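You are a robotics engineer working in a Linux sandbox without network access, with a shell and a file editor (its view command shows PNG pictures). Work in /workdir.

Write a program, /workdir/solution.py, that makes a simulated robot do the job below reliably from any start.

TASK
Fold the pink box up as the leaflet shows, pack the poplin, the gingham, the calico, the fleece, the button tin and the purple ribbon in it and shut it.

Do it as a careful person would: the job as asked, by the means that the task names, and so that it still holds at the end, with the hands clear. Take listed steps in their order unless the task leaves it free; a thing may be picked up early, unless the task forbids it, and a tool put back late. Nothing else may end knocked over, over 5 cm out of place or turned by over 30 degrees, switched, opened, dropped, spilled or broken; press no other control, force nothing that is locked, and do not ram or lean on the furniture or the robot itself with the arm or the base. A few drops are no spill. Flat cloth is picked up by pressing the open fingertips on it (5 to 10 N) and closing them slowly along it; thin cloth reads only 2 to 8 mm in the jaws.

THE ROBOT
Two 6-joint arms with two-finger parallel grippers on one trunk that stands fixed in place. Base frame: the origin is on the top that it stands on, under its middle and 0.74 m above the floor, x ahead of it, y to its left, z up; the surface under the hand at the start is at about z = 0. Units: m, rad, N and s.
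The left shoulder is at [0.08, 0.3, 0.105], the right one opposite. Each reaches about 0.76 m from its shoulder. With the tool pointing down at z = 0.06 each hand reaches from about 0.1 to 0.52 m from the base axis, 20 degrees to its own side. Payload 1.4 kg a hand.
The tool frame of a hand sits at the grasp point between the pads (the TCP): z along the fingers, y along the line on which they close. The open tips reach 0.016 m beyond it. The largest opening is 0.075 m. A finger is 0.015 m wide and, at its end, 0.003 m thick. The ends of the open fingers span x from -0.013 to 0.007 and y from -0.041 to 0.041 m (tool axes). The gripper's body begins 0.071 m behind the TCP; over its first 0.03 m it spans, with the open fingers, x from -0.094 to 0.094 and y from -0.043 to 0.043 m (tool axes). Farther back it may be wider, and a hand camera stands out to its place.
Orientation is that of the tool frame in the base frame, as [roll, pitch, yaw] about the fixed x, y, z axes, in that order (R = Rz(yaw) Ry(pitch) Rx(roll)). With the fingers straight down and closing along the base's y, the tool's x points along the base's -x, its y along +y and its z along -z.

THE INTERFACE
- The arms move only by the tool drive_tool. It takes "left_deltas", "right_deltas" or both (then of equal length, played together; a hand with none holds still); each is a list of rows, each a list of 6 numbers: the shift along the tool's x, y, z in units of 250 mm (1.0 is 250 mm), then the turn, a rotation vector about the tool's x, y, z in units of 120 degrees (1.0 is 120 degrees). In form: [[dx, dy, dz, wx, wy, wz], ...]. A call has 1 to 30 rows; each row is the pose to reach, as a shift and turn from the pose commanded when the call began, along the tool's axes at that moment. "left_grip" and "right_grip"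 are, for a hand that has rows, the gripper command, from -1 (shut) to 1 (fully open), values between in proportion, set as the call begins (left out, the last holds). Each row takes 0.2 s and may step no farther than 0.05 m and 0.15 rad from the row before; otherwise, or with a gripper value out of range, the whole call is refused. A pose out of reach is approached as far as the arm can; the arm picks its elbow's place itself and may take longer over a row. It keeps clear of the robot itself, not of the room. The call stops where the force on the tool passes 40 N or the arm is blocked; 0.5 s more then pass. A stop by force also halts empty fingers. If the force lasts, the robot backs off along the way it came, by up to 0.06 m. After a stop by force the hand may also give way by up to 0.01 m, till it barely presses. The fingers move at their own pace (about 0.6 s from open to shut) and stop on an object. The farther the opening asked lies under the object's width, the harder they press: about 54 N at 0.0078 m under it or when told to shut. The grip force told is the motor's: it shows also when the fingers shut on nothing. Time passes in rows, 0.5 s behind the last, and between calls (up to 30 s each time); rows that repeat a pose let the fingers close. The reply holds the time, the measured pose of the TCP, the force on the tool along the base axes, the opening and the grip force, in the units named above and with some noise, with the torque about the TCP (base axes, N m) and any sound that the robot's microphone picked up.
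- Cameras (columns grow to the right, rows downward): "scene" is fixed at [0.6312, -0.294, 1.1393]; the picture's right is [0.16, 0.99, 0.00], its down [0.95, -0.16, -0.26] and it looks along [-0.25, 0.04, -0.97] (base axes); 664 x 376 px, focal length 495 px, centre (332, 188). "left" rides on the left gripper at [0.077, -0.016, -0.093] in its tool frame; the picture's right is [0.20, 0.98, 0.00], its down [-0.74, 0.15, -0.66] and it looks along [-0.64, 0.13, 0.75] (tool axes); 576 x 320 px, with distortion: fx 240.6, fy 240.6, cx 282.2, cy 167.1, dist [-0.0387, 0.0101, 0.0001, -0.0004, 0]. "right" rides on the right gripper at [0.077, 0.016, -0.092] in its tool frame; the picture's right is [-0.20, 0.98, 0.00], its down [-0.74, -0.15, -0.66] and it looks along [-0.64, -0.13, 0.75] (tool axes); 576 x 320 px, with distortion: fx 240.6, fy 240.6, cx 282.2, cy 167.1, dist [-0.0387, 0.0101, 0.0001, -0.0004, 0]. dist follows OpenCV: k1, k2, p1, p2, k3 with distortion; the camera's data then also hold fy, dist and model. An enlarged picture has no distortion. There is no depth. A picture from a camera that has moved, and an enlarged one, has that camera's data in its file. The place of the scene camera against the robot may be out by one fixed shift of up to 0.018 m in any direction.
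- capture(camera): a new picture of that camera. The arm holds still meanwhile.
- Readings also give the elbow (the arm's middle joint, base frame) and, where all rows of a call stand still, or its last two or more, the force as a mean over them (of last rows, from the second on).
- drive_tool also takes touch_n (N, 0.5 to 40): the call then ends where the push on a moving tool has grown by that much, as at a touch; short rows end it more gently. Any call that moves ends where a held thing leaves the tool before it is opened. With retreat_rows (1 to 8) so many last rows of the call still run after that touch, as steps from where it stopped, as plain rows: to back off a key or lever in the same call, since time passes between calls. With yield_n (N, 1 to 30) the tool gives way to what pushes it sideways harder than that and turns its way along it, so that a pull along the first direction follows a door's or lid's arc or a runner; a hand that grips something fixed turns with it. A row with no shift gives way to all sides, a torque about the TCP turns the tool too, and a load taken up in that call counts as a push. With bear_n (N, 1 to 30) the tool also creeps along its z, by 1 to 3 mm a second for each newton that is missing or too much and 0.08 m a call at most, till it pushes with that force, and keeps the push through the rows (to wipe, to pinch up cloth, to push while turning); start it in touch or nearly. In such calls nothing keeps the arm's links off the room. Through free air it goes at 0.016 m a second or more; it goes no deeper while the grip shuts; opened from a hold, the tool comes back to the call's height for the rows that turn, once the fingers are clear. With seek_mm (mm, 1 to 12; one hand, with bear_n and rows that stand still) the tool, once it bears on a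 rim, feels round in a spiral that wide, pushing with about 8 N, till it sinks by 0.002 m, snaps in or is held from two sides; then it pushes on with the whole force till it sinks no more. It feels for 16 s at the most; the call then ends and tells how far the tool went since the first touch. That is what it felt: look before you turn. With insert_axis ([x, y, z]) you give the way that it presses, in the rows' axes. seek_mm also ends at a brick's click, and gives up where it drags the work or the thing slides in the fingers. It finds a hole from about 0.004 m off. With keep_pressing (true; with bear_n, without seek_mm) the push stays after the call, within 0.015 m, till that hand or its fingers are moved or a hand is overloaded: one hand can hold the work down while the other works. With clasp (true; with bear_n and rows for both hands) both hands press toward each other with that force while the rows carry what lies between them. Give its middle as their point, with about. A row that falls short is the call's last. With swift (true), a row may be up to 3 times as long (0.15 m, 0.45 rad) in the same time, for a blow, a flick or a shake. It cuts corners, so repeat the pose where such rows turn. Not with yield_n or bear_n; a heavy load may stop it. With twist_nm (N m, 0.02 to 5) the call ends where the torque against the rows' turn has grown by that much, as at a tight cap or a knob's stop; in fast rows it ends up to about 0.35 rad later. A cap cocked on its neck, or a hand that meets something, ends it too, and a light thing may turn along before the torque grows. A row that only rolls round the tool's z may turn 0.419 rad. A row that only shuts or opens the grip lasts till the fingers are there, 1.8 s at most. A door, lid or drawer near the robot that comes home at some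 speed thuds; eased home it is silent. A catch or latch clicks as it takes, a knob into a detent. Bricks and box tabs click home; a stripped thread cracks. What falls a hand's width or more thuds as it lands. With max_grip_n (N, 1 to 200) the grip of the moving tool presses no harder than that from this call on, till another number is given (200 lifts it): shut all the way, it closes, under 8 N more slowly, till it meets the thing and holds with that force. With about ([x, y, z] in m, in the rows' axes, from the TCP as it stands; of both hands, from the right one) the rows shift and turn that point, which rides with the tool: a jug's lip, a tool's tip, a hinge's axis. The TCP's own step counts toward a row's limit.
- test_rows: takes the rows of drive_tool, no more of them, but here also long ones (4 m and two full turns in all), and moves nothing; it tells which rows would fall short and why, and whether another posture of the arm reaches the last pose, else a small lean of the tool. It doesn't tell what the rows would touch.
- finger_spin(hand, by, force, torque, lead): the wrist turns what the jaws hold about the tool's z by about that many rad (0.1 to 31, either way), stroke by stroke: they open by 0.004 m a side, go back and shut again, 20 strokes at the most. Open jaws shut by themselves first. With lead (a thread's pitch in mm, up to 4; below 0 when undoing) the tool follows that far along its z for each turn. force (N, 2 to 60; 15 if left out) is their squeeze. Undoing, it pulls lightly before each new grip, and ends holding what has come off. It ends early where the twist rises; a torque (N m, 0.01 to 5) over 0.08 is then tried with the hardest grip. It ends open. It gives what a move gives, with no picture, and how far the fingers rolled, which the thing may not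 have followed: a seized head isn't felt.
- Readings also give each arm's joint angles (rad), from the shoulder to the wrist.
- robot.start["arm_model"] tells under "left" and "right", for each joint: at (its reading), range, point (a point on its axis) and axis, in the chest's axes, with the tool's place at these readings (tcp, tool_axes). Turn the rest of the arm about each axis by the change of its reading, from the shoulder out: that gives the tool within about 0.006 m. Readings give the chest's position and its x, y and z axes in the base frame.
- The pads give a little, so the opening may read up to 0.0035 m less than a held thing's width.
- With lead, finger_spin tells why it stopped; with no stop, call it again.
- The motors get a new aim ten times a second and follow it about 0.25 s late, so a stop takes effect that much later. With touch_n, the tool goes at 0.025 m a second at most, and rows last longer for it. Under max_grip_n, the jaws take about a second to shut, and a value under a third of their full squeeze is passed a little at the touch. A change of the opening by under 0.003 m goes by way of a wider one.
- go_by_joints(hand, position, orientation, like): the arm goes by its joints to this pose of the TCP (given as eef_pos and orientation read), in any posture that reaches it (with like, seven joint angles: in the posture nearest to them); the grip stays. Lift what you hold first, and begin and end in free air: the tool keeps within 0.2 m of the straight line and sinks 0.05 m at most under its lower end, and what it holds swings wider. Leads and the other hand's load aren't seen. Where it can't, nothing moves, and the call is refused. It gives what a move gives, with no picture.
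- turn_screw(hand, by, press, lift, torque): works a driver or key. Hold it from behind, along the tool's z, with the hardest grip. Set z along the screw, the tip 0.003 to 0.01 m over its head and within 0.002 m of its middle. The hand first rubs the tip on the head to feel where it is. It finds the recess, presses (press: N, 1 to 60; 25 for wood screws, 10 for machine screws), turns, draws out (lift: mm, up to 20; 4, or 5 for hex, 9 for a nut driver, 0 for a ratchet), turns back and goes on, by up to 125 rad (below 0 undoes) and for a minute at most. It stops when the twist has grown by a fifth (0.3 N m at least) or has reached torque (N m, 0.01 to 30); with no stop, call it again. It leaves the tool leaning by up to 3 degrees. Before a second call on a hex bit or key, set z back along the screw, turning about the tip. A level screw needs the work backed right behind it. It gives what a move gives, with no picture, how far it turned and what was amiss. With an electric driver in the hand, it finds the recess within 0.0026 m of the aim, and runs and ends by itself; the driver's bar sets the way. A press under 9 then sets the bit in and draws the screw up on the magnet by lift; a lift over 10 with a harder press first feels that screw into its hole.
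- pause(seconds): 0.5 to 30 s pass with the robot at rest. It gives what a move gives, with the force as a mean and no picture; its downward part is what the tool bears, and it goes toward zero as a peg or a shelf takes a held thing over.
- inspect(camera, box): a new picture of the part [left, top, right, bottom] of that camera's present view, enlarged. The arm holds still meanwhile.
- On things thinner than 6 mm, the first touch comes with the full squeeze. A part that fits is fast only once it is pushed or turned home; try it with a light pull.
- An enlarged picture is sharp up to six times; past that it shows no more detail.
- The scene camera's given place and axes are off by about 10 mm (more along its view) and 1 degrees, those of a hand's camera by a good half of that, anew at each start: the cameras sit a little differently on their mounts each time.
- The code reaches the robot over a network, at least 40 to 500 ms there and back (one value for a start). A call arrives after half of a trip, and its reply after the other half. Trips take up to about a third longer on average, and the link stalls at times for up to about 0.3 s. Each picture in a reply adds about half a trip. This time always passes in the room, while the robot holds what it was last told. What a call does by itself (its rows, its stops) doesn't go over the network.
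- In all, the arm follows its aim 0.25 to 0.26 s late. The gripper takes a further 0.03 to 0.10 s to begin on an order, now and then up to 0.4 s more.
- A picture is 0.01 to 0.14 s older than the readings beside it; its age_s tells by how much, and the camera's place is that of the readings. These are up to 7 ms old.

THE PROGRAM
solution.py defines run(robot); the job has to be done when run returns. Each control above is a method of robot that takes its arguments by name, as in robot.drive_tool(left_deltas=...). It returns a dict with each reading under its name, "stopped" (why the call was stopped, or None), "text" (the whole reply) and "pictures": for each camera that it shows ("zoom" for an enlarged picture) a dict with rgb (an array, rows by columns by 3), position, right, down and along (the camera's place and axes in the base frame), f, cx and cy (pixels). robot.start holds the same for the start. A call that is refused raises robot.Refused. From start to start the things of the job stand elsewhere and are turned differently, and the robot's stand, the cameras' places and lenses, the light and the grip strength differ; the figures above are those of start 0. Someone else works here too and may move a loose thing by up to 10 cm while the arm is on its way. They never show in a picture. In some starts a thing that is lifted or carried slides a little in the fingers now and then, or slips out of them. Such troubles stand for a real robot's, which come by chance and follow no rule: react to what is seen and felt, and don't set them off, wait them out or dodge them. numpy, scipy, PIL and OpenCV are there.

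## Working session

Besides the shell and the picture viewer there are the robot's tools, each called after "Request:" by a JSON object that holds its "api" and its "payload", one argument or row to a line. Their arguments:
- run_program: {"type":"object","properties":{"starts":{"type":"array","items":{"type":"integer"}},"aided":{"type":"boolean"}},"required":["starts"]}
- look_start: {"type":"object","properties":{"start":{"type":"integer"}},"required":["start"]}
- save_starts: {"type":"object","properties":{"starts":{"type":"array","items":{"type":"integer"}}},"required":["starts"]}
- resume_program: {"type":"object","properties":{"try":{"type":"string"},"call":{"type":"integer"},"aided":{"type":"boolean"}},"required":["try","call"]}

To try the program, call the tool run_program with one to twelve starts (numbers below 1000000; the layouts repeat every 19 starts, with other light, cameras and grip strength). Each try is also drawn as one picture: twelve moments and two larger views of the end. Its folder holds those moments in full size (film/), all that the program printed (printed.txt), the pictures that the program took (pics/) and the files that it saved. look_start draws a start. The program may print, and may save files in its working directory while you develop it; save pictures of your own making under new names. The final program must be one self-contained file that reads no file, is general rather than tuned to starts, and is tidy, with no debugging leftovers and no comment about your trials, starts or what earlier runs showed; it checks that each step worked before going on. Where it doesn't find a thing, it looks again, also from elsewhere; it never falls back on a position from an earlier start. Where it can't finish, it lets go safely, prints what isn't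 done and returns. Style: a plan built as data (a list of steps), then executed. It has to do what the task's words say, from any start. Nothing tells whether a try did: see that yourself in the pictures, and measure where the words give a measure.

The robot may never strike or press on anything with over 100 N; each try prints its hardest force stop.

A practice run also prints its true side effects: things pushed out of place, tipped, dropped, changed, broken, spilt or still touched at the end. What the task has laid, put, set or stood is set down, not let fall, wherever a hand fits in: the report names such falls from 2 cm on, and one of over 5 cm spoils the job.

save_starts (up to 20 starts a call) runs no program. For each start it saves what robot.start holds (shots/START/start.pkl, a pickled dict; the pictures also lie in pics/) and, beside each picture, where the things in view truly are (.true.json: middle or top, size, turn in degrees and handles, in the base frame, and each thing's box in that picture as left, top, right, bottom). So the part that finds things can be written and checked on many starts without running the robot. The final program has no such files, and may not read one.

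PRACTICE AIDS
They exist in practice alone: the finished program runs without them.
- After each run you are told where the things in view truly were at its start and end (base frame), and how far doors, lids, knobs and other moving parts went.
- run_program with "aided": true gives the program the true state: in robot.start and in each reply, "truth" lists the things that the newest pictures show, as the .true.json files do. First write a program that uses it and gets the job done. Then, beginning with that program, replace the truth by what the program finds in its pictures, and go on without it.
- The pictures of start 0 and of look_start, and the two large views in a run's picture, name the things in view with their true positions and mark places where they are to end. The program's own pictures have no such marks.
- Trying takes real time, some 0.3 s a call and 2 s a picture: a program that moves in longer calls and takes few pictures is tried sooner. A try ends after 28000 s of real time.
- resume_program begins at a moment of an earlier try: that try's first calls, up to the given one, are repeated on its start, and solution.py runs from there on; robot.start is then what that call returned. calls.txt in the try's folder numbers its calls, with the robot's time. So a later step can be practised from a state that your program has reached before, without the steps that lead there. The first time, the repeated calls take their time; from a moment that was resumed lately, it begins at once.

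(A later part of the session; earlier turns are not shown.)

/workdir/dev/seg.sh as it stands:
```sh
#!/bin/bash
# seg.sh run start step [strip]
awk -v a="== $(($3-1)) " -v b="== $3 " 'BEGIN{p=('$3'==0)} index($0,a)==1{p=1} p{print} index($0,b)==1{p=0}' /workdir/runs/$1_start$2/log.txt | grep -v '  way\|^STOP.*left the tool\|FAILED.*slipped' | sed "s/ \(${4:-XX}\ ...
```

```bash
cd /workdir && for s in 42 54 39 38 41; do echo "--- $s"; dev/seg.sh 095 $s 11 'LS\|RS\|LBE\|RBE\|LFE\|RFE' | grep 'seat_wall\|NOTE' | head -4; done; echo; dev/seg.sh 095 38 1 | grep -B7 -A4 '^STOP'; for k in 13 14 15 16; do dev/seg.sh 095 42 $k 'LS\|RS\|LFE\|RFE\|FW\|IW\|WT' | tail -n +2 | cut -c1-140; done;  dev/seg.sh 095 42 17 'LS\|RS\|LFE\|RFE\|FW\|IW\|WT\|LBE\|RBE' | head -16
```

```text
--- 42
NOTE 347 heard: click, click
   . 347 seat_wall r tip (2 -66 39) lag (-18 -9 35) F (2 -1 20) gap 74.9/0.1 T[362 -409 -172.0 0] FW91 WT88 IW91
   . 349 seat_wall r tip (1 -69 68) lag (1 -0 -4) F (-1 -0 -0) gap 74.9/0.1 T[362 -409 -172.0 0] FW89 WT88 IW90
--- 54
NOTE 378 heard: click, click
   . 378 seat_wall r tip (1 -65 40) lag (-16 -11 37) F (2 -1 20) gap 74.8/0.1 T[361 -411 -174.0 0] FW90 WT89 IW90
   . 380 seat_wall r tip (-1 -69 70) lag (-1 -0 -2) F (-3 1 1) gap 75.1/0.0 T[361 -411 -174.0 0] FW89 WT89 IW90
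--- 39
NOTE 369 heard: click, click
   . 369 seat_wall r tip (3 -68 39) lag (-25 -8 33) F (2 -0 18) gap 74.5/0.1 T[358 -392 -175.0 0] FW89 WT88 IW91
   . 371 seat_wall r tip (1 -69 71) lag (1 -0 -1) F (-1 -0 -1) gap 74.5/0.0 T[358 -392 -175.0 0] FW89 WT88 IW90
--- 38
NOTE 404 heard: click, click
   . 404 seat_wall r tip (2 -68 39) lag (-24 -5 33) F (2 0 19) gap 74.7/0.0 T[360 -395 -171.0 0] FW89 WT89 IW90
   . 406 seat_wall r tip (1 -70 71) lag (1 -1 -1) F (-0 -0 -1) gap 75.0/0.1 T[360 -395 -171.0 0] FW89 WT89 IW90
--- 41
   . 350 seat_wall r tip (1 -68 40) lag (-26 -6 32) F (2 -1 20) gap 74.5/0.0 T[352 -398 -176.0 0] FW90 WT71 IW107
   . 352 seat_wall r tip (-1 -70 70) lag (-1 -1 -2) F (1 -0 -1) gap 74.7/0.0 T[352 -398 -176.0 0] FW89 WT71 IW106
FAILED 352 seat_wall the front wall's tabs have not clicked home
   . 362 seat_wall r tip (1 -67 40) lag (-26 -5 33) F (1 -1 21) gap 74.5/0.0 T[352 -398 -176.0 0] FW89 WT71 IW105

   . 117 slide r tip (-64 -154 41) lag (4 1 -2) F (1 0 -2) gap 75.0/0.1 T[464 -406 148.0 0]
 fit 121 0.91 d19/9.2 E[467 -408 148.5] | T[464 -406 148.0 0]
  chk 125 0.90 d0/0.1 E[466 -408 148.4] | T[464 -406 148.0 0]
   . 126 slide r tip (-22 72 1) lag (3 -10 17) F (3 -1 6) gap 75.0/0.0 T[472 -429 148.0 0]
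   . 127 slide r tip (-18 72 37) lag (3 -1 -6) F (1 1 -2) gap 75.0/0.2 T[472 -429 148.0 0]
 fit 131 0.95 d3/0.4 E[475 -431 148.0] | T[472 -429 148.0 0]
  chk 135 0.92 d0/0.0 E[474 -431 148.0] | T[472 -429 148.0 0]
STOP 136 stopped in row 22 (right hand): the force on the tool passed its limit at 40 N (the readings are from after the stop); the commanded pose is now the m
FAILED 136 move_together a move was cut short (stopped in row 22 (right hand): the force on the tool passed its limit at 40 N (the readings are from after the stop); the 
   . 136 slide r tip (212 21 -0) lag (0 0 0) F (1 -0 0) gap 75.0/0.0 T[476 -404 124.0 0]
   . 137 let_go r tip (212 21 -0) lag (0 -0 0) F (0 0 0) gap 75.0/0.0 T[476 -404 124.0 0]
   . 138 let_go r tip (214 21 48) lag (2 0 -2) F (1 0 -1) gap 75.0/0.0 T[476 -404 124.0 0]
  chk 390 0.89 d1/0.3 E[381 -320 154.8] | T[389 -322 156.0 0] LBE-16 RBE89
   . 391 pinch r tip (-111 102 17) lag (0 -2 1) F (-0 0 -0) gap 24.5/0.0 T[389 -322 156.0 0] LBE-16 RBE89
   . 392 pinch r tip (-111 102 15) lag (0 -2 -1) F (-0 0 1) gap 2.2/49.9 T[391 -322 156.0 1] LBE-14 RBE89
   . 394 pinch r tip (-83 31 17) lag (1 -4 2) F (-0 0 1) gap 2.2/49.8 T[431 -296 136.0 3] LBE129
   . 396 pinch r tip (-68 67 18) lag (-2 1 -0) F (-3 -0 0) gap 2.2/50.0 T[488 -309 107.0 3] LBE45 RBE89
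   . 397 grip r tip (-67 67 18) lag (-1 0 -1) F (-1 0 0) gap 22.0/0.1 T[488 -309 107.0 0] LBE59 RBE89
   . 398 pinch r tip (-66 67 56) lag (1 1 -2) F (1 -0 0) gap 22.0/0.0 T[488 -309 107.0 0] LBE61 RBE89
 fit 402 0.06 d67/12.3 E[382 -252 142.7] LBE89 | T[488 -309 107.0 0] LBE61 RBE89
 fit 402 0.06 d67/12.3 E[382 -252 142.7] LBE89 | T[488 -309 107.0 0] LBE61 RBE89
 fit 402 0.05 d67/11.9 E[380 -252 143.2] LBE-15 | T[488 -309 107.0 0] LBE61 RBE89
 fit 402 0.93 d9/1.9 E[479 -306 107.0] LBE84 | T[488 -309 107.0 0] LBE61 RBE89
 fit 402 0.91 d9/2.0 E[479 -306 107.1] LBE-14 | T[488 -309 107.0 0] LBE61 RBE89
== 13 turn the left back ear in call 403 t 811.2
  chk 407 0.87 d2/0.3 E[479 -307 106.7] | T[488 -309 107.0 0] RBE89
   . 408 pinch r tip (103 -2 20) lag (1 -2 3) F (-0 -0 0) gap 29.9/0.0 T[488 -309 107.0 0] RBE89
   . 409 pinch r tip (103 -2 18) lag (1 -2 1) F (0 -1 1) gap 2.2/50.4 T[487 -306 108.0 2] RBE89
   . 410 pinch r tip (106 110 21) lag (3 2 -2) F (-0 -1 -1) gap 2.2/49.5 T[424 -311 138.0 2] RBE89
   . 411 pinch r tip (105 1 18) lag (2 1 1) F (0 -0 1) gap 2.2/49.7 T[424 -311 138.0 2] RBE89
   . 412 grip r tip (105 0 18) lag (2 0 1) F (0 -0 0) gap 22.0/0.1 T[425 -311 138.0 0] RBE89
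   . 413 pinch r tip (107 1 58) lag (1 1 -3) F (-0 1 0) gap 22.0/0.1 T[425 -311 138.0 0] RBE89
 fit 417 0.94 d5/0.2 E[416 -308 137.8] | T[425 -311 138.0 0] RBE89
  chk 421 0.86 d1/0.3 E[416 -307 138.1] | T[425 -311 138.0 0] RBE89
   . 422 pinch r tip (105 20 19) lag (2 -0 3) F (-0 -0 1) gap 30.2/0.1 T[425 -311 138.0 0] RBE89
   . 423 pinch r tip (105 20 18) lag (3 0 2) F (0 1 -0) gap 2.2/49.9 T[422 -310 138.0 3] RBE89
   . 424 pinch r tip (101 64 80) lag (-4 -15 31) F (2 -1 12) gap 2.2/49.3 T[395 -344 136.0 53] RBE88 BW10 RW2
   . 426 pinch r tip (103 28 34) lag (1 8 18) F (1 2 8) gap 2.2/50.4 T[414 -324 138.0 14] RBE88
   . 427 grip r tip (100 20 17) lag (-2 0 1) F (-0 0 1) gap 22.0/0.2 T[412 -326 138.0 0] RBE88
   . 428 pinch r tip (104 22 55) lag (-2 2 -2) F (-0 0 -1) gap 22.0/0.1 T[412 -326 138.0 0] RBE88
 fit 432 0.91 d20/0.9 E[402 -323 136.9] BW11 | T[412 -326 138.0 0] RBE88
 fit 436 0.91 d20/0.7 E[403 -322 137.0] BW11 | T[412 -326 138.0 0] RBE88
 fit 440 0.90 d20/0.8 E[402 -322 137.0] BW11 | T[412 -326 138.0 0] LBE66 RBE88 LID15
FAILED 440 expect the back wall stands at 11 degrees
 fit 444 0.92 d1/0.0 E[403 -322 137.0] BW11 | T[412 -326 138.0 0] RBE88 LID15
  chk 448 0.94 d1/0.4 E[404 -322 137.4] | T[412 -326 138.0 0] RBE88
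   . 449 pinch r tip (105 -2 19) lag (2 -2 2) F (0 -1 -0) gap 29.5/0.0 T[412 -326 138.0 0] RBE88
   . 450 pinch r tip (105 -1 17) lag (3 -1 -0) F (0 -1 -0) gap 2.2/50.1 T[409 -323 138.0 2] RBE88
   . 451 pinch r tip (100 -21 22) lag (1 -0 -0) F (0 1 -0) gap 2.2/50.0 T[427 -313 138.0 2] RBE88
   . 452 pinch r tip (103 -1 18) lag (0 -1 1) F (-1 1 -0) gap 2.2/50.0 T[427 -312 138.0 2] RBE88
   . 453 grip r tip (103 -1 17) lag (1 -1 -0) F (-0 -0 -0) gap 22.0/0.2 T[427 -312 139.0 0] RBE88
   . 454 pinch r tip (106 1 59) lag (0 1 -2) F (0 -1 -0) gap 22.0/0.1 T[427 -312 139.0 0] RBE88
 fit 458 0.90 d2/0.2 E[419 -309 137.8] BW11 | T[427 -312 139.0 0] RBE88 LID16
  chk 462 0.91 d1/0.4 E[419 -308 138.2] | T[427 -312 139.0 0] RBE88
   . 463 pinch r tip (105 18 17) lag (2 -2 0) F (-1 -2 0) gap 30.2/0.0 T[427 -312 139.0 0] RBE88
   . 464 pinch r tip (105 19 17) lag (3 -1 0) F (0 1 0) gap 2.2/49.8 T[425 -311 138.0 2] RBE88
   . 465 pinch r tip (102 64 80) lag (-3 -16 31) F (2 -1 13) gap 2.2/50.0 T[397 -345 136.0 55] RBE88 BW12 RW2
   . 467 pinch r tip (104 26 35) lag (1 6 19) F (0 3 10) gap 2.2/50.3 T[416 -324 138.0 16] RBE88
   . 468 grip r tip (101 19 22) lag (-2 -1 6) F (-0 0 2) gap 22.0/0.0 T[413 -327 138.0 0] RBE88
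   . 469 pinch r tip (105 22 51) lag (-0 2 -5) F (0 0 -1) gap 22.0/0.2 T[413 -327 138.0 0] RBE88
 fit 473 0.91 d22/0.9 E[404 -324 136.8] BW11 | T[413 -327 138.0 0] RBE88
 fit 477 0.92 d21/0.8 E[404 -323 137.0] BW12 | T[413 -327 138.0 0] RBE88
 fit 481 0.89 d21/0.8 E[404 -323 136.9] BW12 | T[413 -327 138.0 0] LBE72 RBE88 LID16
FAILED 481 expect the back wall stands at 12 degrees
 fit 485 0.91 d1/0.0 E[405 -323 136.9] BW12 | T[413 -327 138.0 0] RBE88 LID16
  chk 489 0.94 d1/0.3 E[405 -322 137.2] | T[413 -327 138.0 0] RBE88
   . 490 pinch r tip (104 -1 18) lag (1 -1 0) F (1 0 1) gap 29.9/0.1 T[413 -327 138.0 0] RBE88
   . 491 pinch r tip (103 -1 18) lag (1 -1 0) F (-0 -1 0) gap 2.2/49.7 T[411 -325 138.0 2] RBE88
   . 492 pinch r tip (102 -20 21) lag (1 -0 -1) F (1 1 -1) gap 2.2/49.6 T[427 -311 139.0 2] RBE88
   . 493 pinch r tip (103 -2 19) lag (0 -2 1) F (-1 0 -0) gap 2.2/49.8 T[429 -311 139.0 2] RBE88
   . 494 grip r tip (103 -1 18) lag (0 -1 0) F (-0 -0 0) gap 22.0/0.0 T[429 -311 139.0 0] RBE88
   . 495 pinch r tip (106 -2 60) lag (1 -2 -1) F (1 1 -1) gap 22.0/0.0 T[429 -311 139.0 0] RBE88
 fit 499 0.90 d1/0.3 E[420 -308 137.7] BW11 | T[429 -311 139.0 0] RBE88 LID16
  chk 503 0.92 d1/0.5 E[420 -307 138.2] | T[429 -311 139.0 0] RBE88
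   . 504 pinch r tip (104 19 19) lag (2 -1 2) F (-0 -0 1) gap 29.9/0.0 T[429 -311 139.0 0] RBE88
   . 505 pinch r tip (104 20 18) lag (1 -0 2) F (-0 -1 0) gap 2.2/50.0 T[427 -310 138.0 3] RBE88
   . 506 pinch r tip (101 65 79) lag (-4 -14 31) F (2 -1 12) gap 2.2/49.3 T[398 -346 136.0 57] RBE88 BW18 RW2
   . 508 pinch r tip (104 25 35) lag (1 5 19) F (-0 2 8) gap 2.2/49.7 T[418 -321 138.0 15] RBE88 BW8
   . 509 grip r tip (103 22 22) lag (0 2 5) F (0 1 2) gap 22.0/0.0 T[416 -324 137.0 0] RBE88 BW7
   . 510 pinch r tip (107 22 57) lag (2 2 1) F (-1 1 -0) gap 22.0/0.0 T[416 -324 137.0 0] RBE88 BW7
 fit 514 0.90 d19/1.4 E[406 -321 136.3] BW19 | T[416 -324 137.0 0] RBE88 BW7 LID16
 fit 518 0.92 d19/1.3 E[406 -320 136.5] BW19 | T[416 -324 137.0 0] RBE88 BW7
 fit 522 0.89 d19/1.3 E[406 -321 136.4] BW19 | T[416 -324 137.0 0] LBE76 RBE88 BW7 LID16
FAILED 522 expect the back wall stands at 19 degrees
 fit 526 0.91 d1/0.1 E[407 -320 136.5] BW19 | T[416 -324 137.0 0] RBE88 BW7 LID16
  chk 530 0.92 d0/0.3 E[407 -320 136.8] | T[416 -324 137.0 0] RBE88 BW7
   . 531 pinch r tip (105 19 18) lag (3 -1 1) F (1 0 0) gap 29.5/0.0 T[416 -324 137.0 0] RBE88 BW7
   . 532 pinch r tip (105 20 17) lag (3 -0 1) F (0 0 0) gap 2.2/50.3 T[412 -321 137.0 2] RBE88 BW7
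   . 533 pinch r tip (103 66 71) lag (-2 -13 23) F (1 -2 6) gap 2.2/49.4 T[382 -356 135.0 62] RBE88 BW37
   . 535 pinch r tip (104 23 33) lag (2 3 17) F (2 1 8) gap 2.2/49.8 T[406 -331 137.0 13] RBE88 BW17
   . 536 grip r tip (103 19 22) lag (0 -1 6) F (0 0 2) gap 22.0/0.1 T[405 -332 136.0 0] RBE88 BW13
   . 537 pinch r tip (105 19 56) lag (-0 -1 -1) F (-0 1 -2) gap 22.0/0.0 T[405 -332 136.0 0] RBE88 BW13
 fit 541 0.90 d15/1.3 E[395 -329 135.3] BW25 | T[405 -332 136.0 0] RBE88 BW13 LID16
 fit 545 0.91 d14/1.1 E[395 -329 135.4] BW26 | T[405 -332 136.0 0] RBE88 BW13
 fit 549 0.87 d15/1.1 E[395 -329 135.4] BW26 | T[405 -332 136.0 0] LBE76 RBE88 BW13 LID16
FAILED 549 expect the back wall stands at 26 degrees
 fit 553 0.91 d0/0.1 E[395 -329 135.5] BW25 | T[405 -332 136.0 0] RBE88 BW13 LID16
  chk 557 0.94 d2/0.3 E[397 -328 135.8] | T[405 -332 136.0 0] RBE88 BW13
   . 558 pinch r tip (104 -3 19) lag (2 -3 1) F (1 0 0) gap 30.2/0.0 T[405 -332 136.0 0] RBE88 BW13
   . 559 pinch r tip (105 -2 18) lag (2 -2 1) F (0 0 0) gap 2.2/50.2 T[402 -330 136.0 2] RBE88 BW14
   . 560 pinch r tip (100 -28 22) lag (2 -0 -0) F (1 1 -1) gap 2.2/50.3 T[426 -311 138.0 2] RBE88 BW14
   . 561 pinch r tip (104 -1 19) lag (1 -1 1) F (0 1 1) gap 2.2/50.1 T[427 -311 138.0 2] RBE88 BW14
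   . 562 grip r tip (104 -1 18) lag (1 -1 0) F (-0 0 0) gap 22.0/0.2 T[427 -311 138.0 0] RBE88 BW14
   . 563 pinch r tip (106 1 60) lag (0 1 -2) F (-0 -2 -0) gap 22.0/0.1 T[427 -311 138.0 0] RBE88 BW14
 fit 567 0.90 d2/0.5 E[419 -309 137.5] BW25 | T[427 -311 138.0 0] RBE88 BW14 LID16
  chk 571 0.92 d1/0.3 E[419 -307 137.8] | T[427 -311 138.0 0] RBE88 BW14
   . 572 pinch r tip (104 19 18) lag (1 -1 2) F (1 1 -0) gap 30.2/0.0 T[427 -311 138.0 0] RBE88 BW14
   . 573 pinch r tip (104 20 17) lag (1 -0 0) F (-0 -1 0) gap 2.2/49.8 T[426 -311 138.0 2] RBE88 BW14
   . 574 pinch r tip (102 70 66) lag (-3 -10 18) F (1 -2 5) gap 2.2/49.5 T[394 -348 137.0 67] RBE88 BW51
   . 576 pinch r tip (104 18 32) lag (2 -2 15) F (1 2 7) gap 2.2/50.1 T[422 -315 138.0 12] RBE88 BW23
   . 577 grip r tip (104 17 20) lag (1 -3 3) F (-0 0 1) gap 22.0/0.0 T[421 -316 137.0 0] RBE88 BW20
   . 578 pinch r tip (110 17 58) lag (5 -3 1) F (1 0 -1) gap 22.0/0.1 T[421 -316 137.0 0] RBE88 BW20
 fit 582 0.91 d8/1.1 E[412 -313 136.4] BW32 | T[421 -316 137.0 0] RBE88 BW20 LID17
== 14 raise the back wall call 583 t 1161.0
  chk 587 0.79 d1/0.3 E[412 -312 136.7] | T[421 -316 137.0 0] LBE76 RBE88 BW20 LID17
   . 588 pinch r tip (0 234 103) lag (0 0 1) F (1 1 -0) gap 42.1/0.1 T[421 -316 137.0 0] LBE76 RBE88 BW20 LID17
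   . 589 pinch r tip (0 233 103) lag (0 -0 1) F (-0 1 -0) gap 2.2/49.8 T[422 -316 137.0 1] LBE76 RBE88 BW20 LID17 FL-4
   . 590 pinch r tip (-0 227 12) lag (-0 -0 1) F (0 0 2) gap 2.2/50.2 T[412 -328 137.0 34] LBE76 RBE88 BW20 LID15 FL148
   . 592 pinch r tip (-0 206 108) lag (-0 -1 -0) F (0 1 0) gap 2.2/49.8 T[422 -317 137.0 0] LBE76 RBE88 BW20 LID16 FL87
   . 593 grip r tip (0 207 108) lag (0 -1 -0) F (0 0 -0) gap 22.0/0.1 T[422 -317 137.0 0] LBE76 RBE88 BW20 LID16 FL87
   . 594 pinch r tip (2 190 138) lag (2 2 -1) F (1 2 -1) gap 22.0/0.1 T[422 -317 137.0 0] LBE76 RBE88 BW20 LID16 FL87
 fit 598 0.91 d1/0.1 E[413 -313 136.2] BW31 FL92 | T[422 -317 137.0 0] RBE88 BW20 LID16 FL87
== 15 fold the flap call 599 t 1206.1
  chk 603 0.95 d1/0.3 E[414 -312 136.5] | T[422 -317 137.0 0] RBE88 BW20
   . 604 pinch r tip (103 -1 19) lag (0 -1 2) F (-0 0 1) gap 30.2/0.0 T[422 -317 137.0 0] RBE88 BW20
   . 605 pinch r tip (103 -1 19) lag (-0 -1 1) F (0 -0 1) gap 2.2/50.2 T[420 -315 137.0 2] RBE88 BW20
   . 606 pinch r tip (130 78 22) lag (1 0 -1) F (-0 -1 1) gap 2.2/49.8 T[368 -245 -157.0 2] RBE88 BW20
   . 607 pinch r tip (104 -1 19) lag (1 -1 2) F (-1 0 1) gap 2.2/49.9 T[367 -246 -157.0 2] RBE88 BW20
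   . 608 grip r tip (104 -1 19) lag (1 -1 2) F (-0 -0 0) gap 22.0/0.1 T[367 -246 -157.0 0] RBE88 BW20
   . 609 pinch r tip (107 1 60) lag (2 1 -1) F (1 -0 -2) gap 22.0/0.0 T[367 -246 -157.0 0] RBE88 BW20
 fit 614 0.94 d3/0.1 E[359 -242 -158.0] BW31 | T[367 -246 -157.0 0] RBE88
  chk 618 0.89 d2/0.5 E[360 -241 -158.5] | T[367 -246 -157.0 0] RBE88 BW20
   . 619 pinch r tip (102 0 19) lag (-1 0 2) F (-0 0 0) gap 30.2/0.1 T[367 -246 -157.0 0] RBE88 BW20
   . 620 pinch r tip (101 -1 19) lag (-1 -1 2) F (-0 0 0) gap 2.2/50.4 T[368 -246 -157.0 2] RBE88 BW20
   . 621 pinch r tip (61 8 22) lag (1 -0 -0) F (-0 1 -0) gap 2.2/49.2 T[317 -175 -92.0 2] RBE88 BW20
   . 622 pinch r tip (102 1 19) lag (-0 1 2) F (-0 -0 0) gap 2.2/50.1 T[319 -174 -92.0 2] RBE88 BW20
   . 623 grip r tip (102 1 19) lag (-1 1 2) F (0 0 0) gap 22.3/0.0 T[319 -174 -92.0 0] RBE88 BW20
   . 624 pinch r tip (103 0 59) lag (-2 0 -2) F (1 -1 -0) gap 22.3/0.1 T[319 -174 -92.0 0] RBE88 BW20
 fit 628 0.93 d0/0.4 E[310 -170 -92.4] BW32 | T[319 -174 -92.0 0] RBE88 BW20
  chk 632 0.82 d1/0.1 E[309 -169 -92.4] | T[319 -174 -92.0 0] LBE76 RBE88 BW20 LID16 FL87
   . 633 pinch r tip (109 158 63) lag (0 -1 -2) F (1 1 0) gap 41.8/0.0 T[319 -173 -91.0 0] LBE76 RBE88 BW20 LID16 FL87
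   . 634 pinch r tip (108 157 64) lag (-0 -2 -1) F (0 0 0) gap 2.2/49.7 T[314 -160 -93.0 11] LBE76 RBE88 BW19 LID21 RW22 FL87
   . 635 pinch r tip (90 152 77) lag (-4 -1 2) F (0 0 1) gap 2.2/49.9 T[319 -162 -94.0 11] LBE76 RBE88 BW20 LID21 RW87 FL87
   . 637 pinch r tip (108 156 72) lag (-0 1 0) F (-1 -1 0) gap 2.2/49.6 T[316 -167 -93.0 8] LBE76 RBE88 BW20 LID18 RW49 FL87
   . 638 grip r tip (108 156 72) lag (-0 0 0) F (-0 -0 0) gap 22.0/0.1 T[317 -169 -92.0 0] LBE76 RBE88 BW20 LID18 RW47 FL87
   . 639 pinch r tip (130 142 93) lag (1 1 -3) F (-0 -1 -1) gap 22.0/0.0 T[317 -169 -92.0 0] LBE76 RBE88 BW20 LID18 RW47 FL87
 fit 643 0.94 d6/0.1 E[307 -165 -92.3] BW33 RW50 | T[317 -169 -92.0 0] RBE88 BW20 RW47
== 16 fold the right wing call 644 t 1289.0
== 16 fold the right wing call 644 t 1289.0
  chk 649 0.81 d1/0.3 E[307 -164 -92.0] | T[317 -169 -92.0 0] BW20 LID18 FL87
   . 650 pinch l tip (-110 158 67) lag (-1 -1 1) F (-1 -0 0) gap 42.1/0.0 T[315 -171 -94.0 0] BW20 LID18 RW47 FL87
   . 651 pinch l tip (-110 159 67) lag (-1 -0 1) F (-0 -0 0) gap 0.0/38.1 T[307 -181 -94.0 0] BW20 LID18 FL87
FAILED 651 pinch the jaws have missed the card
   . 652 let_go l tip (-110 159 67) lag (-0 0 0) F (0 1 -1) gap 20.2/0.2 T[307 -181 -94.0 0] BW20 LID18 FL87
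   . 653 let_go l tip (-145 140 88) lag (1 1 -1) F (-0 1 0) gap 20.2/0.0 T[307 -181 -94.0 0] BW20 LID18 FL87
 fit 658 0.93 d15/2.3 E[297 -177 -94.6] BW33 | T[307 -181 -94.0 0] BW20 LID18 RW46
  chk 664 0.82 d1/0.5 E[297 -176 -94.1] | T[307 -181 -94.0 0] BW20 LID18 FL87
   . 665 pinch l tip (-110 159 68) lag (-2 0 1) F (-0 -1 0) gap 42.1/0.1 T[306 -183 -95.0 0] BW20 LID18 RW46 FL87
   . 666 pinch l tip (-110 159 68) lag (-1 0 2) F (-1 -1 0) gap 2.2/50.2 T[299 -196 -94.0 4] BW20 LID18 LW7 RW46 FL87
   . 667 pinch l tip (-104 153 76) lag (0 0 0) F (1 2 0) gap 0.0/39.1 T[301 -227 -100.0 0] BW20 LID17 RW46 FL87
   . 668 let_go l tip (-105 154 76) lag (-1 1 -0) F (0 0 -0) gap 20.2/0.0 T[301 -227 -100.0 0] BW20 LID17 RW46 FL87
   . 669 let_go l tip (-123 124 108) lag (0 2 0) F (2 3 -0) gap 20.2/0.1 T[301 -227 -100.0 0] BW20 LID17 RW46 FL87
 fit 675 0.93 d47/6.1 E[290 -223 -100.7] BW31 LW0 | T[301 -227 -100.0 0] BW20 RW46
  chk 679 0.89 d3/0.1 E[293 -223 -100.8] | T[301 -227 -100.0 0] BW20 LID17
```

```bash
cd /workdir && ls && wc -l src/* && cat src/a_geometry.py src/b_arm.py
```

```text
__pycache__
dev
old
pics
runs
shots
solution.py
src
start0
  109 src/a_geometry.py
  253 src/b_arm.py
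   77 src/c_picture.py
  206 src/d_box.py
  150 src/e_calibrate.py
   55 src/f_table.py
  230 src/g_folding.py
   97 src/h_shutting.py
  125 src/i_items.py
  447 src/j_job.py
   73 src/k_plan.py
 1822 total
import contextlib
import functools
import itertools
from dataclasses import dataclass, replace

import cv2
import numpy as np
from scipy.ndimage import map_coordinates
from scipy.optimize import least_squares
from scipy.spatial.transform import Rotation

# ---------------------------------------------------------------- geometry
# Poses are 4 x 4 matrices in metres. Angles are in degrees, but for the arms' joints.

MM = 1e-3
DEG = np.pi / 180
X, Y, Z = np.eye(3)
LEVEL = X + Y


class Failed(Exception):
    """A step did not have its effect, or cannot be carried out."""


class Slipped(Failed):
    """What was between the jaws has left them."""


def vec(*parts):
    return np.array(parts, float)


def mm(*parts):
    return vec(*parts) * MM


def norm(v):
    return np.linalg.norm(v, axis=-1)


def unit(v):
    return v / (norm(v)[..., None] + 1e-12)


def rot(rotvec):
    """The rotation matrix of a rotation vector given in degrees."""
    return cv2.Rodrigues(np.asarray(rotvec, float) * DEG)[0]


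def rotvec(R):
    return Rotation.from_matrix(R).as_rotvec() / DEG


def pose(p=(0, 0, 0), R=np.eye(3)):
    T = np.eye(4)
    T[:3, :3], T[:3, 3] = R, p
    return T


def inv(T):
    return pose(-T[:3, :3].T @ T[:3, 3], T[:3, :3].T)


def apply(T, points):
    return points @ T[:3, :3].T + T[:3, 3]


def turned(point, turn):
    """The motion that turns by a rotation vector about a point."""
    R = rot(turn)
    return pose(point - R @ point, R)


def flat(x, y, yaw):
    return pose((x, y, 0), rot(Z * yaw))


def yaw_of(T):
    return np.arctan2(T[1, 0], T[0, 0]) / DEG


def wrap(angle, period=360):
    return (angle + period / 2) % period - period / 2


def axes_along(z, x):
    z = unit(z)
    x = unit(x - z * (z @ x))
    return np.c_[x, np.cross(z, x), z]


def between(A, B, t):
    return pose(A[:3, 3] + t * (B[:3, 3] - A[:3, 3]), A[:3, :3] @ rot(t * rotvec(A[:3, :3].T @ B[:3, :3])))


def raised(T, height):
    return pose(Z * height * MM) @ T


def numbers(T):
    """A small motion as its shift (mm) and its rotation vector."""
    return np.r_[T[:3, 3] / MM, rotvec(T[:3, :3])]


def apart(A, B):
    """How far two poses differ: metres and degrees."""
    return norm(A[:3, 3] - B[:3, 3]), norm(rotvec(A[:3, :3].T @ B[:3, :3]))


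# ---------------------------------------------------------------- the arms

UPPER, FORE, WRIST, TOOL = vec(0, 0, 0.264), vec(-0.06, 0, 0.245), vec(0, 0, 0.074), vec(0.044, 0, 0.1663)
JOINT_LOW = vec(-2.58, -1.53, 0.45, -1.53, -1.53, -2.05)
JOINT_HIGH = vec(2.58, 2.05, 3.05, 1.53, 1.53, 2.05)
STIFFNESS = vec(80, 80, 80, 10, 10, 10)             # N m / rad of the motors
FLEX = vec(0, 0.045, 0.03, 0.45, 0.6, 0) * DEG      # rad / N m that the readings don't show
DOWN = np.diag([-1.0, 1, -1])
TIP = mm(0, 0, 16)
OPEN = 75
POST = 0.06                                         # the radius of the trunk and of the arms' feet
HAND_HULL = mm(*[(x, s * y, z) for s in (-1, 1) for x, y, z in
                 ((0, 41, 16), (94, 43, -70), (-94, 43, -50), (110, 20, -90), (0, 65, -55))])


def tip_at(point, R, tip=TIP):
    """The pose of the TCP that puts a point of the tool at a place."""
    return pose(point - R @ tip, R)


def hand_clearance(T, points, gap):
    """Roughly how far the nearest of the points is from a hand."""
    x, y, z = (apply(inv(T), points) / MM).T
    fingers = (z - 16, x - 7, 0.7 * (0.9 * z - 21 - x), -96 - x, abs(y) - gap / 2 - np.interp(z, (-50, -12, 16), (23, 6, 3)))
    wrist = (z + 88, abs(x) - 105, abs(y) - 45)
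    return min(np.max(fingers, 0).min(), np.max(wrist, 0).min()) * MM


class Arm:
    """One arm's kinematics, with what the calibration finds out about it."""

    def __init__(self, side, start):
        self.side = side
        self.foot = vec(0.06, 0.3 if side == "left" else -0.3, 0.1049)
        self.read(start)
        self.command = self.reading
        self.nominal = np.eye(4), np.zeros(6), inv(self.reading) @ Picture(start["pictures"][side]).camera
        self.adopt(*self.nominal)

    def adopt(self, base, offset, mount):
        """From now on, reckon with this place of the arm, these errors of its readings and this place of its camera."""
        self.base, self.offset, self.mount = base, offset, mount
        self.goal, self.bias = self.true_pose(self.solve(self.command)), np.zeros(6)

    def read(self, reply):
        get = lambda name: reply[f"{self.side}_{name}"]
        self.reading = pose(get("eef_pos"), Rotation.from_euler("xyz", get("orientation")).as_matrix())
        self.force = vec(*reply.get(f"{self.side}_mean force", get("force")))
        self.gap, self.squeeze = get("finger_gap") / MM, get("grasp_force")

    def chain(self, q):
        """A point on each joint's axis, these axes, and the pose of the TCP."""
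        q = q / DEG
        swing = rot(Z * q[0])
        upper, fore, wrist = (swing @ rot(Y * a) for a in np.cumsum(q[1:4]))
        R = wrist @ rot(X * q[4]) @ rot(Z * q[5])
        points = np.cumsum([self.foot, 0.02 * swing[:, 0], upper @ UPPER, fore @ FORE, wrist @ WRIST, R @ TOOL], 0)
        return points, np.array([Z, *[swing[:, 1]] * 3, wrist[:, 0], R[:, 2]]), pose(points[5], R)

    def solve(self, T):
        """The joint angles for a pose as it is read; out of reach, the elbow goes past its range."""
        p = apply(T, -TOOL) - self.foot
        swing = np.arctan2(p[1], p[0])
        M = rot(-Z * swing / DEG) @ T[:3, :3]
        pitch = (np.arctan2(M[0, 2], M[2, 2]) + 0.5) % (2 * np.pi) - 0.5
        r, z = np.hypot(p[0], p[1]) - 0.02 - WRIST[2] * np.sin(pitch), p[2] - WRIST[2] * np.cos(pitch)
        a, b = UPPER[2], np.hypot(FORE[0], FORE[2])
        bend = np.arccos(np.clip((r * r + z * z - a * a - b * b) / (2 * a * b), -1, 1))
        shoulder = np.arctan2(r, z) - np.arctan2(b * np.sin(bend), a + b * np.cos(bend))
        elbow = bend - np.arctan2(FORE[0], FORE[2])
        return vec(swing, shoulder, elbow, pitch - shoulder - elbow,
                   -np.arcsin(np.clip(M[1, 2], -1, 1)), np.arctan2(M[1, 0], M[1, 1]))

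    def sag(self, q):
        """How far the links' weight bends each joint beyond its reading."""
        points, axes, T = self.chain(q)
        masses = vec(0, 1.4, 1.0, 0.45, 0.4, 0.7)
        centres = np.array([points[0], points[1:3].mean(0), points[2:4].mean(0), points[4],
                            apply(T, -TOOL[2] * Z), apply(T, vec(0.008, 0, -0.09))])
        beyond = lambda v: np.cumsum(v[::-1], 0)[::-1]
        levers = beyond(masses[:, None] * centres) - beyond(masses)[:, None] * points
        return FLEX * 9.81 * (axes[:, 1] * levers[:, 0] - axes[:, 0] * levers[:, 1])

    def true_pose(self, q):
        return self.base @ self.chain(q + self.offset + self.sag(q))[2]

    def joints(self, T):
        """The joint readings at which the TCP truly stands at a pose."""
        q = self.solve(inv(self.base) @ T) - self.offset
        return q - self.sag(q)

    def reserve(self, T):
        """How far the joints are from their ends (rad) at a pose; below 0 it is out of reach."""
        q = self.joints(T)
        return min((q - JOINT_LOW).min(), (JOINT_HIGH - q).min())

    def slack(self, T):
        """The reserve, or less where the hand comes near the robot's own posts."""
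        posts = norm((apply(T, HAND_HULL)[:, None] - [self.foot, 0 * self.foot]) * LEVEL).min() - POST
        return min(self.reserve(T), 5 * posts)

    def pressing(self, T, force, tip=TIP):
        """The pose to command so that the soft joints, held at T, push with that force."""
        q = self.joints(T)
        points, axes, tool = self.chain(q)
        return self.true_pose(q + np.cross(axes, apply(tool, tip) - points) @ force / STIFFNESS)

    @property
    def now(self):
        return self.true_pose(self.solve(self.reading))

    def lag(self, T):
        """From where the fingertips would be at a pose to where they are (mm)."""
        return (apply(self.now, TIP) - apply(T, TIP)) / MM

    def correct(self, T, share):
        """From now on, command a share of what the joints lack of a pose on top."""
        self.bias = np.clip(self.bias + share * (self.joints(T) - self.joints(self.now)), -0.06, 0.06)

    def facing(self, point, lean=0, spin=0):
        """The hand's orientation over a point: down, but for a lean away from the shoulder."""
        out = unit((point - self.foot) * LEVEL)
        return axes_along(out * np.tan(lean * DEG) - Z, -out) @ rot(Z * spin)

    def within_reach(self, T):
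        """The pose, leant outward about the fingertips as far as the arm needs it."""
        across = unit(np.cross(apply(T, -TOOL) - self.foot, Z))
        leant = (turned(apply(T, TIP), across * lean) @ T for lean in range(0, 70, 2))
        return next((P for P in leant if self.reserve(P) > 0.04), T)

    @property
    def parking(self):
        place = self.foot * LEVEL + rot(Z * (-45 if self.side == "right" else 10)) @ vec(0.35, 0, 0.12)
        return self.within_reach(pose(place, self.facing(place, 5)))

    @property
    def parked(self):
        return apart(self.goal, self.parking)[0] < 0.02

    def swing_to(self, start, end):
        """A way between two poses along which all joints turn evenly."""
        a, b = self.joints(start), self.joints(end)
        count = int(np.abs(b - a).max() / 0.08) + 1
        return [self.true_pose(a + (b - a) * i / count) for i in range(1, count)] + [end]


class Body:
    """Moves the hands along true poses, and takes pictures."""

    def __init__(self, robot):
        self.robot = robot
        self.left, self.right = self.arms = Arm("left", robot.start), Arm("right", robot.start)
        self.clicks = 0
        self.scene_camera = Picture(robot.start["pictures"]["scene"]).camera

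    def order(self, control, **arguments):
        try:
            reply = control(**arguments)
        except self.robot.Refused as refusal:
            raise Failed(f"the robot has refused a move ({refusal})") from refusal
        for arm in self.arms:
            arm.read(reply)
        self.clicks += reply["text"].count("click")
        return reply

    def wait(self, seconds):
        self.order(self.robot.pause, seconds=seconds)

    def move(self, arm, way, gap=None, **options):
        if gap is not None:
            options[f"{arm.side}_grip"] = float(2 * gap / OPEN - 1)
        self.move_together([arm], [[T] for T in way], **options)

    def move_together(self, arms, way, step=40, turn=7.5, rest=0, **options):
        """The way lists a pose for each of the arms; a row takes at most step mm and turn degrees."""
        rows, last = [], [arm.goal for arm in arms]
        for poses in way:
            shift, angle = np.max([apart(A, B) for A, B in zip(last, poses)], 0)
            count = int(max(shift / (step * MM), angle / turn) * 0.999) + 1
            rows += [[between(A, B, (i + 1) / count) for A, B in zip(last, poses)] for i in range(count)]
            last = poses
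        rows += [last] * rest
        for arm, poses in zip(arms, zip(*rows)):
            if min(arm.reserve(T) for T in poses) < min(0, arm.reserve(arm.goal)) - 0.02:
                raise Failed(f"a place is out of the {arm.side} arm's reach")
        for first in range(0, len(rows), 30):
            aims = []
            for arm, poses in zip(arms, zip(*rows[first:first + 30])):
                commands = [arm.chain(arm.joints(T) + arm.bias)[2] for T in poses]
                deltas = [inv(arm.command) @ T for T in commands]
                options[f"{arm.side}_deltas"] = [np.r_[T[:3, 3] / 0.25, rotvec(T[:3, :3]) / 120].tolist() for T in deltas]
                aims.append((commands[-1], poses[-1]))
            reply = self.order(self.robot.drive_tool, **options)
            for arm, aim in zip(arms, aims):
                arm.command, arm.goal = aim
            if reply["stopped"] or "out of reach" in reply["text"]:
                for arm in self.arms if reply["stopped"] else arms:
                    arm.command, arm.goal, arm.bias = arm.reading, arm.now, np.zeros(6)
                if "left the tool" in reply["text"]:
                    raise Slipped("something has slipped from the jaws")
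                raise Failed(f"a move was cut short ({reply['stopped'] or 'out of reach'})")

    def settle(self, arm, T, tolerance=1.5, tries=3):
        """Make up for the joints' friction till the fingertips are within so many mm of a pose."""
        for _ in range(tries):
            if norm(arm.lag(T)) > tolerance:
                arm.correct(T, 0.7)
                self.move(arm, [], rest=1)

    def relax(self, arm):
        if arm.bias.any():
            arm.goal, arm.bias = arm.true_pose(arm.joints(arm.goal) + arm.bias), np.zeros(6)

    def grip(self, arm, gap, **options):
        self.move(arm, [], gap=gap, rest=5, **options)

    def brush(self, arm, T, gap, **options):
        """Move on to a pose even if card that lay between both pads leaves them on the way."""
        for opening in (gap, None, None):
            with contextlib.suppress(Slipped):
                return self.move(arm, [T], gap=opening, **options)

    def travel(self, arm, T, above, **options):
        """Go to a pose through the free air, the whole hand staying so many mm above the table."""
        self.relax(arm)
        if (apart(arm.goal, T) < vec(0.025, 15)).all():
            return self.move(arm, [T], **options)
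        lifted = lambda P: arm.within_reach(raised(P, max(0, above - apply(P, HAND_HULL)[:, 2].min() / MM)))
        start, end = lifted(arm.goal), lifted(T)
        way = arm.swing_to(arm.goal, start) + [lifted(P) for P in arm.swing_to(start, end)] + arm.swing_to(end, T)
        self.move(arm, thin_out(arm.goal, way), **options)

    def picture(self, arm=None):
        name = arm.side if arm else "scene"
        if arm:
            self.wait(0.5)
        picture = Picture(self.robot.capture(camera=name)["pictures"][name])
        if arm:
            picture.joints = arm.solve(arm.reading)
        picture.camera = arm.now @ arm.mount if arm else self.scene_camera
        return picture


def thin_out(start, way):
    """Leave out the poses of a way that one row can skip."""
    kept = [start]
    for T, following in zip(way, way[1:]):
        shift, angle = apart(kept[-1], following)
        if shift > 0.03 or angle > 7:
            kept.append(T)
    return kept[1:] + way[-1:]
```

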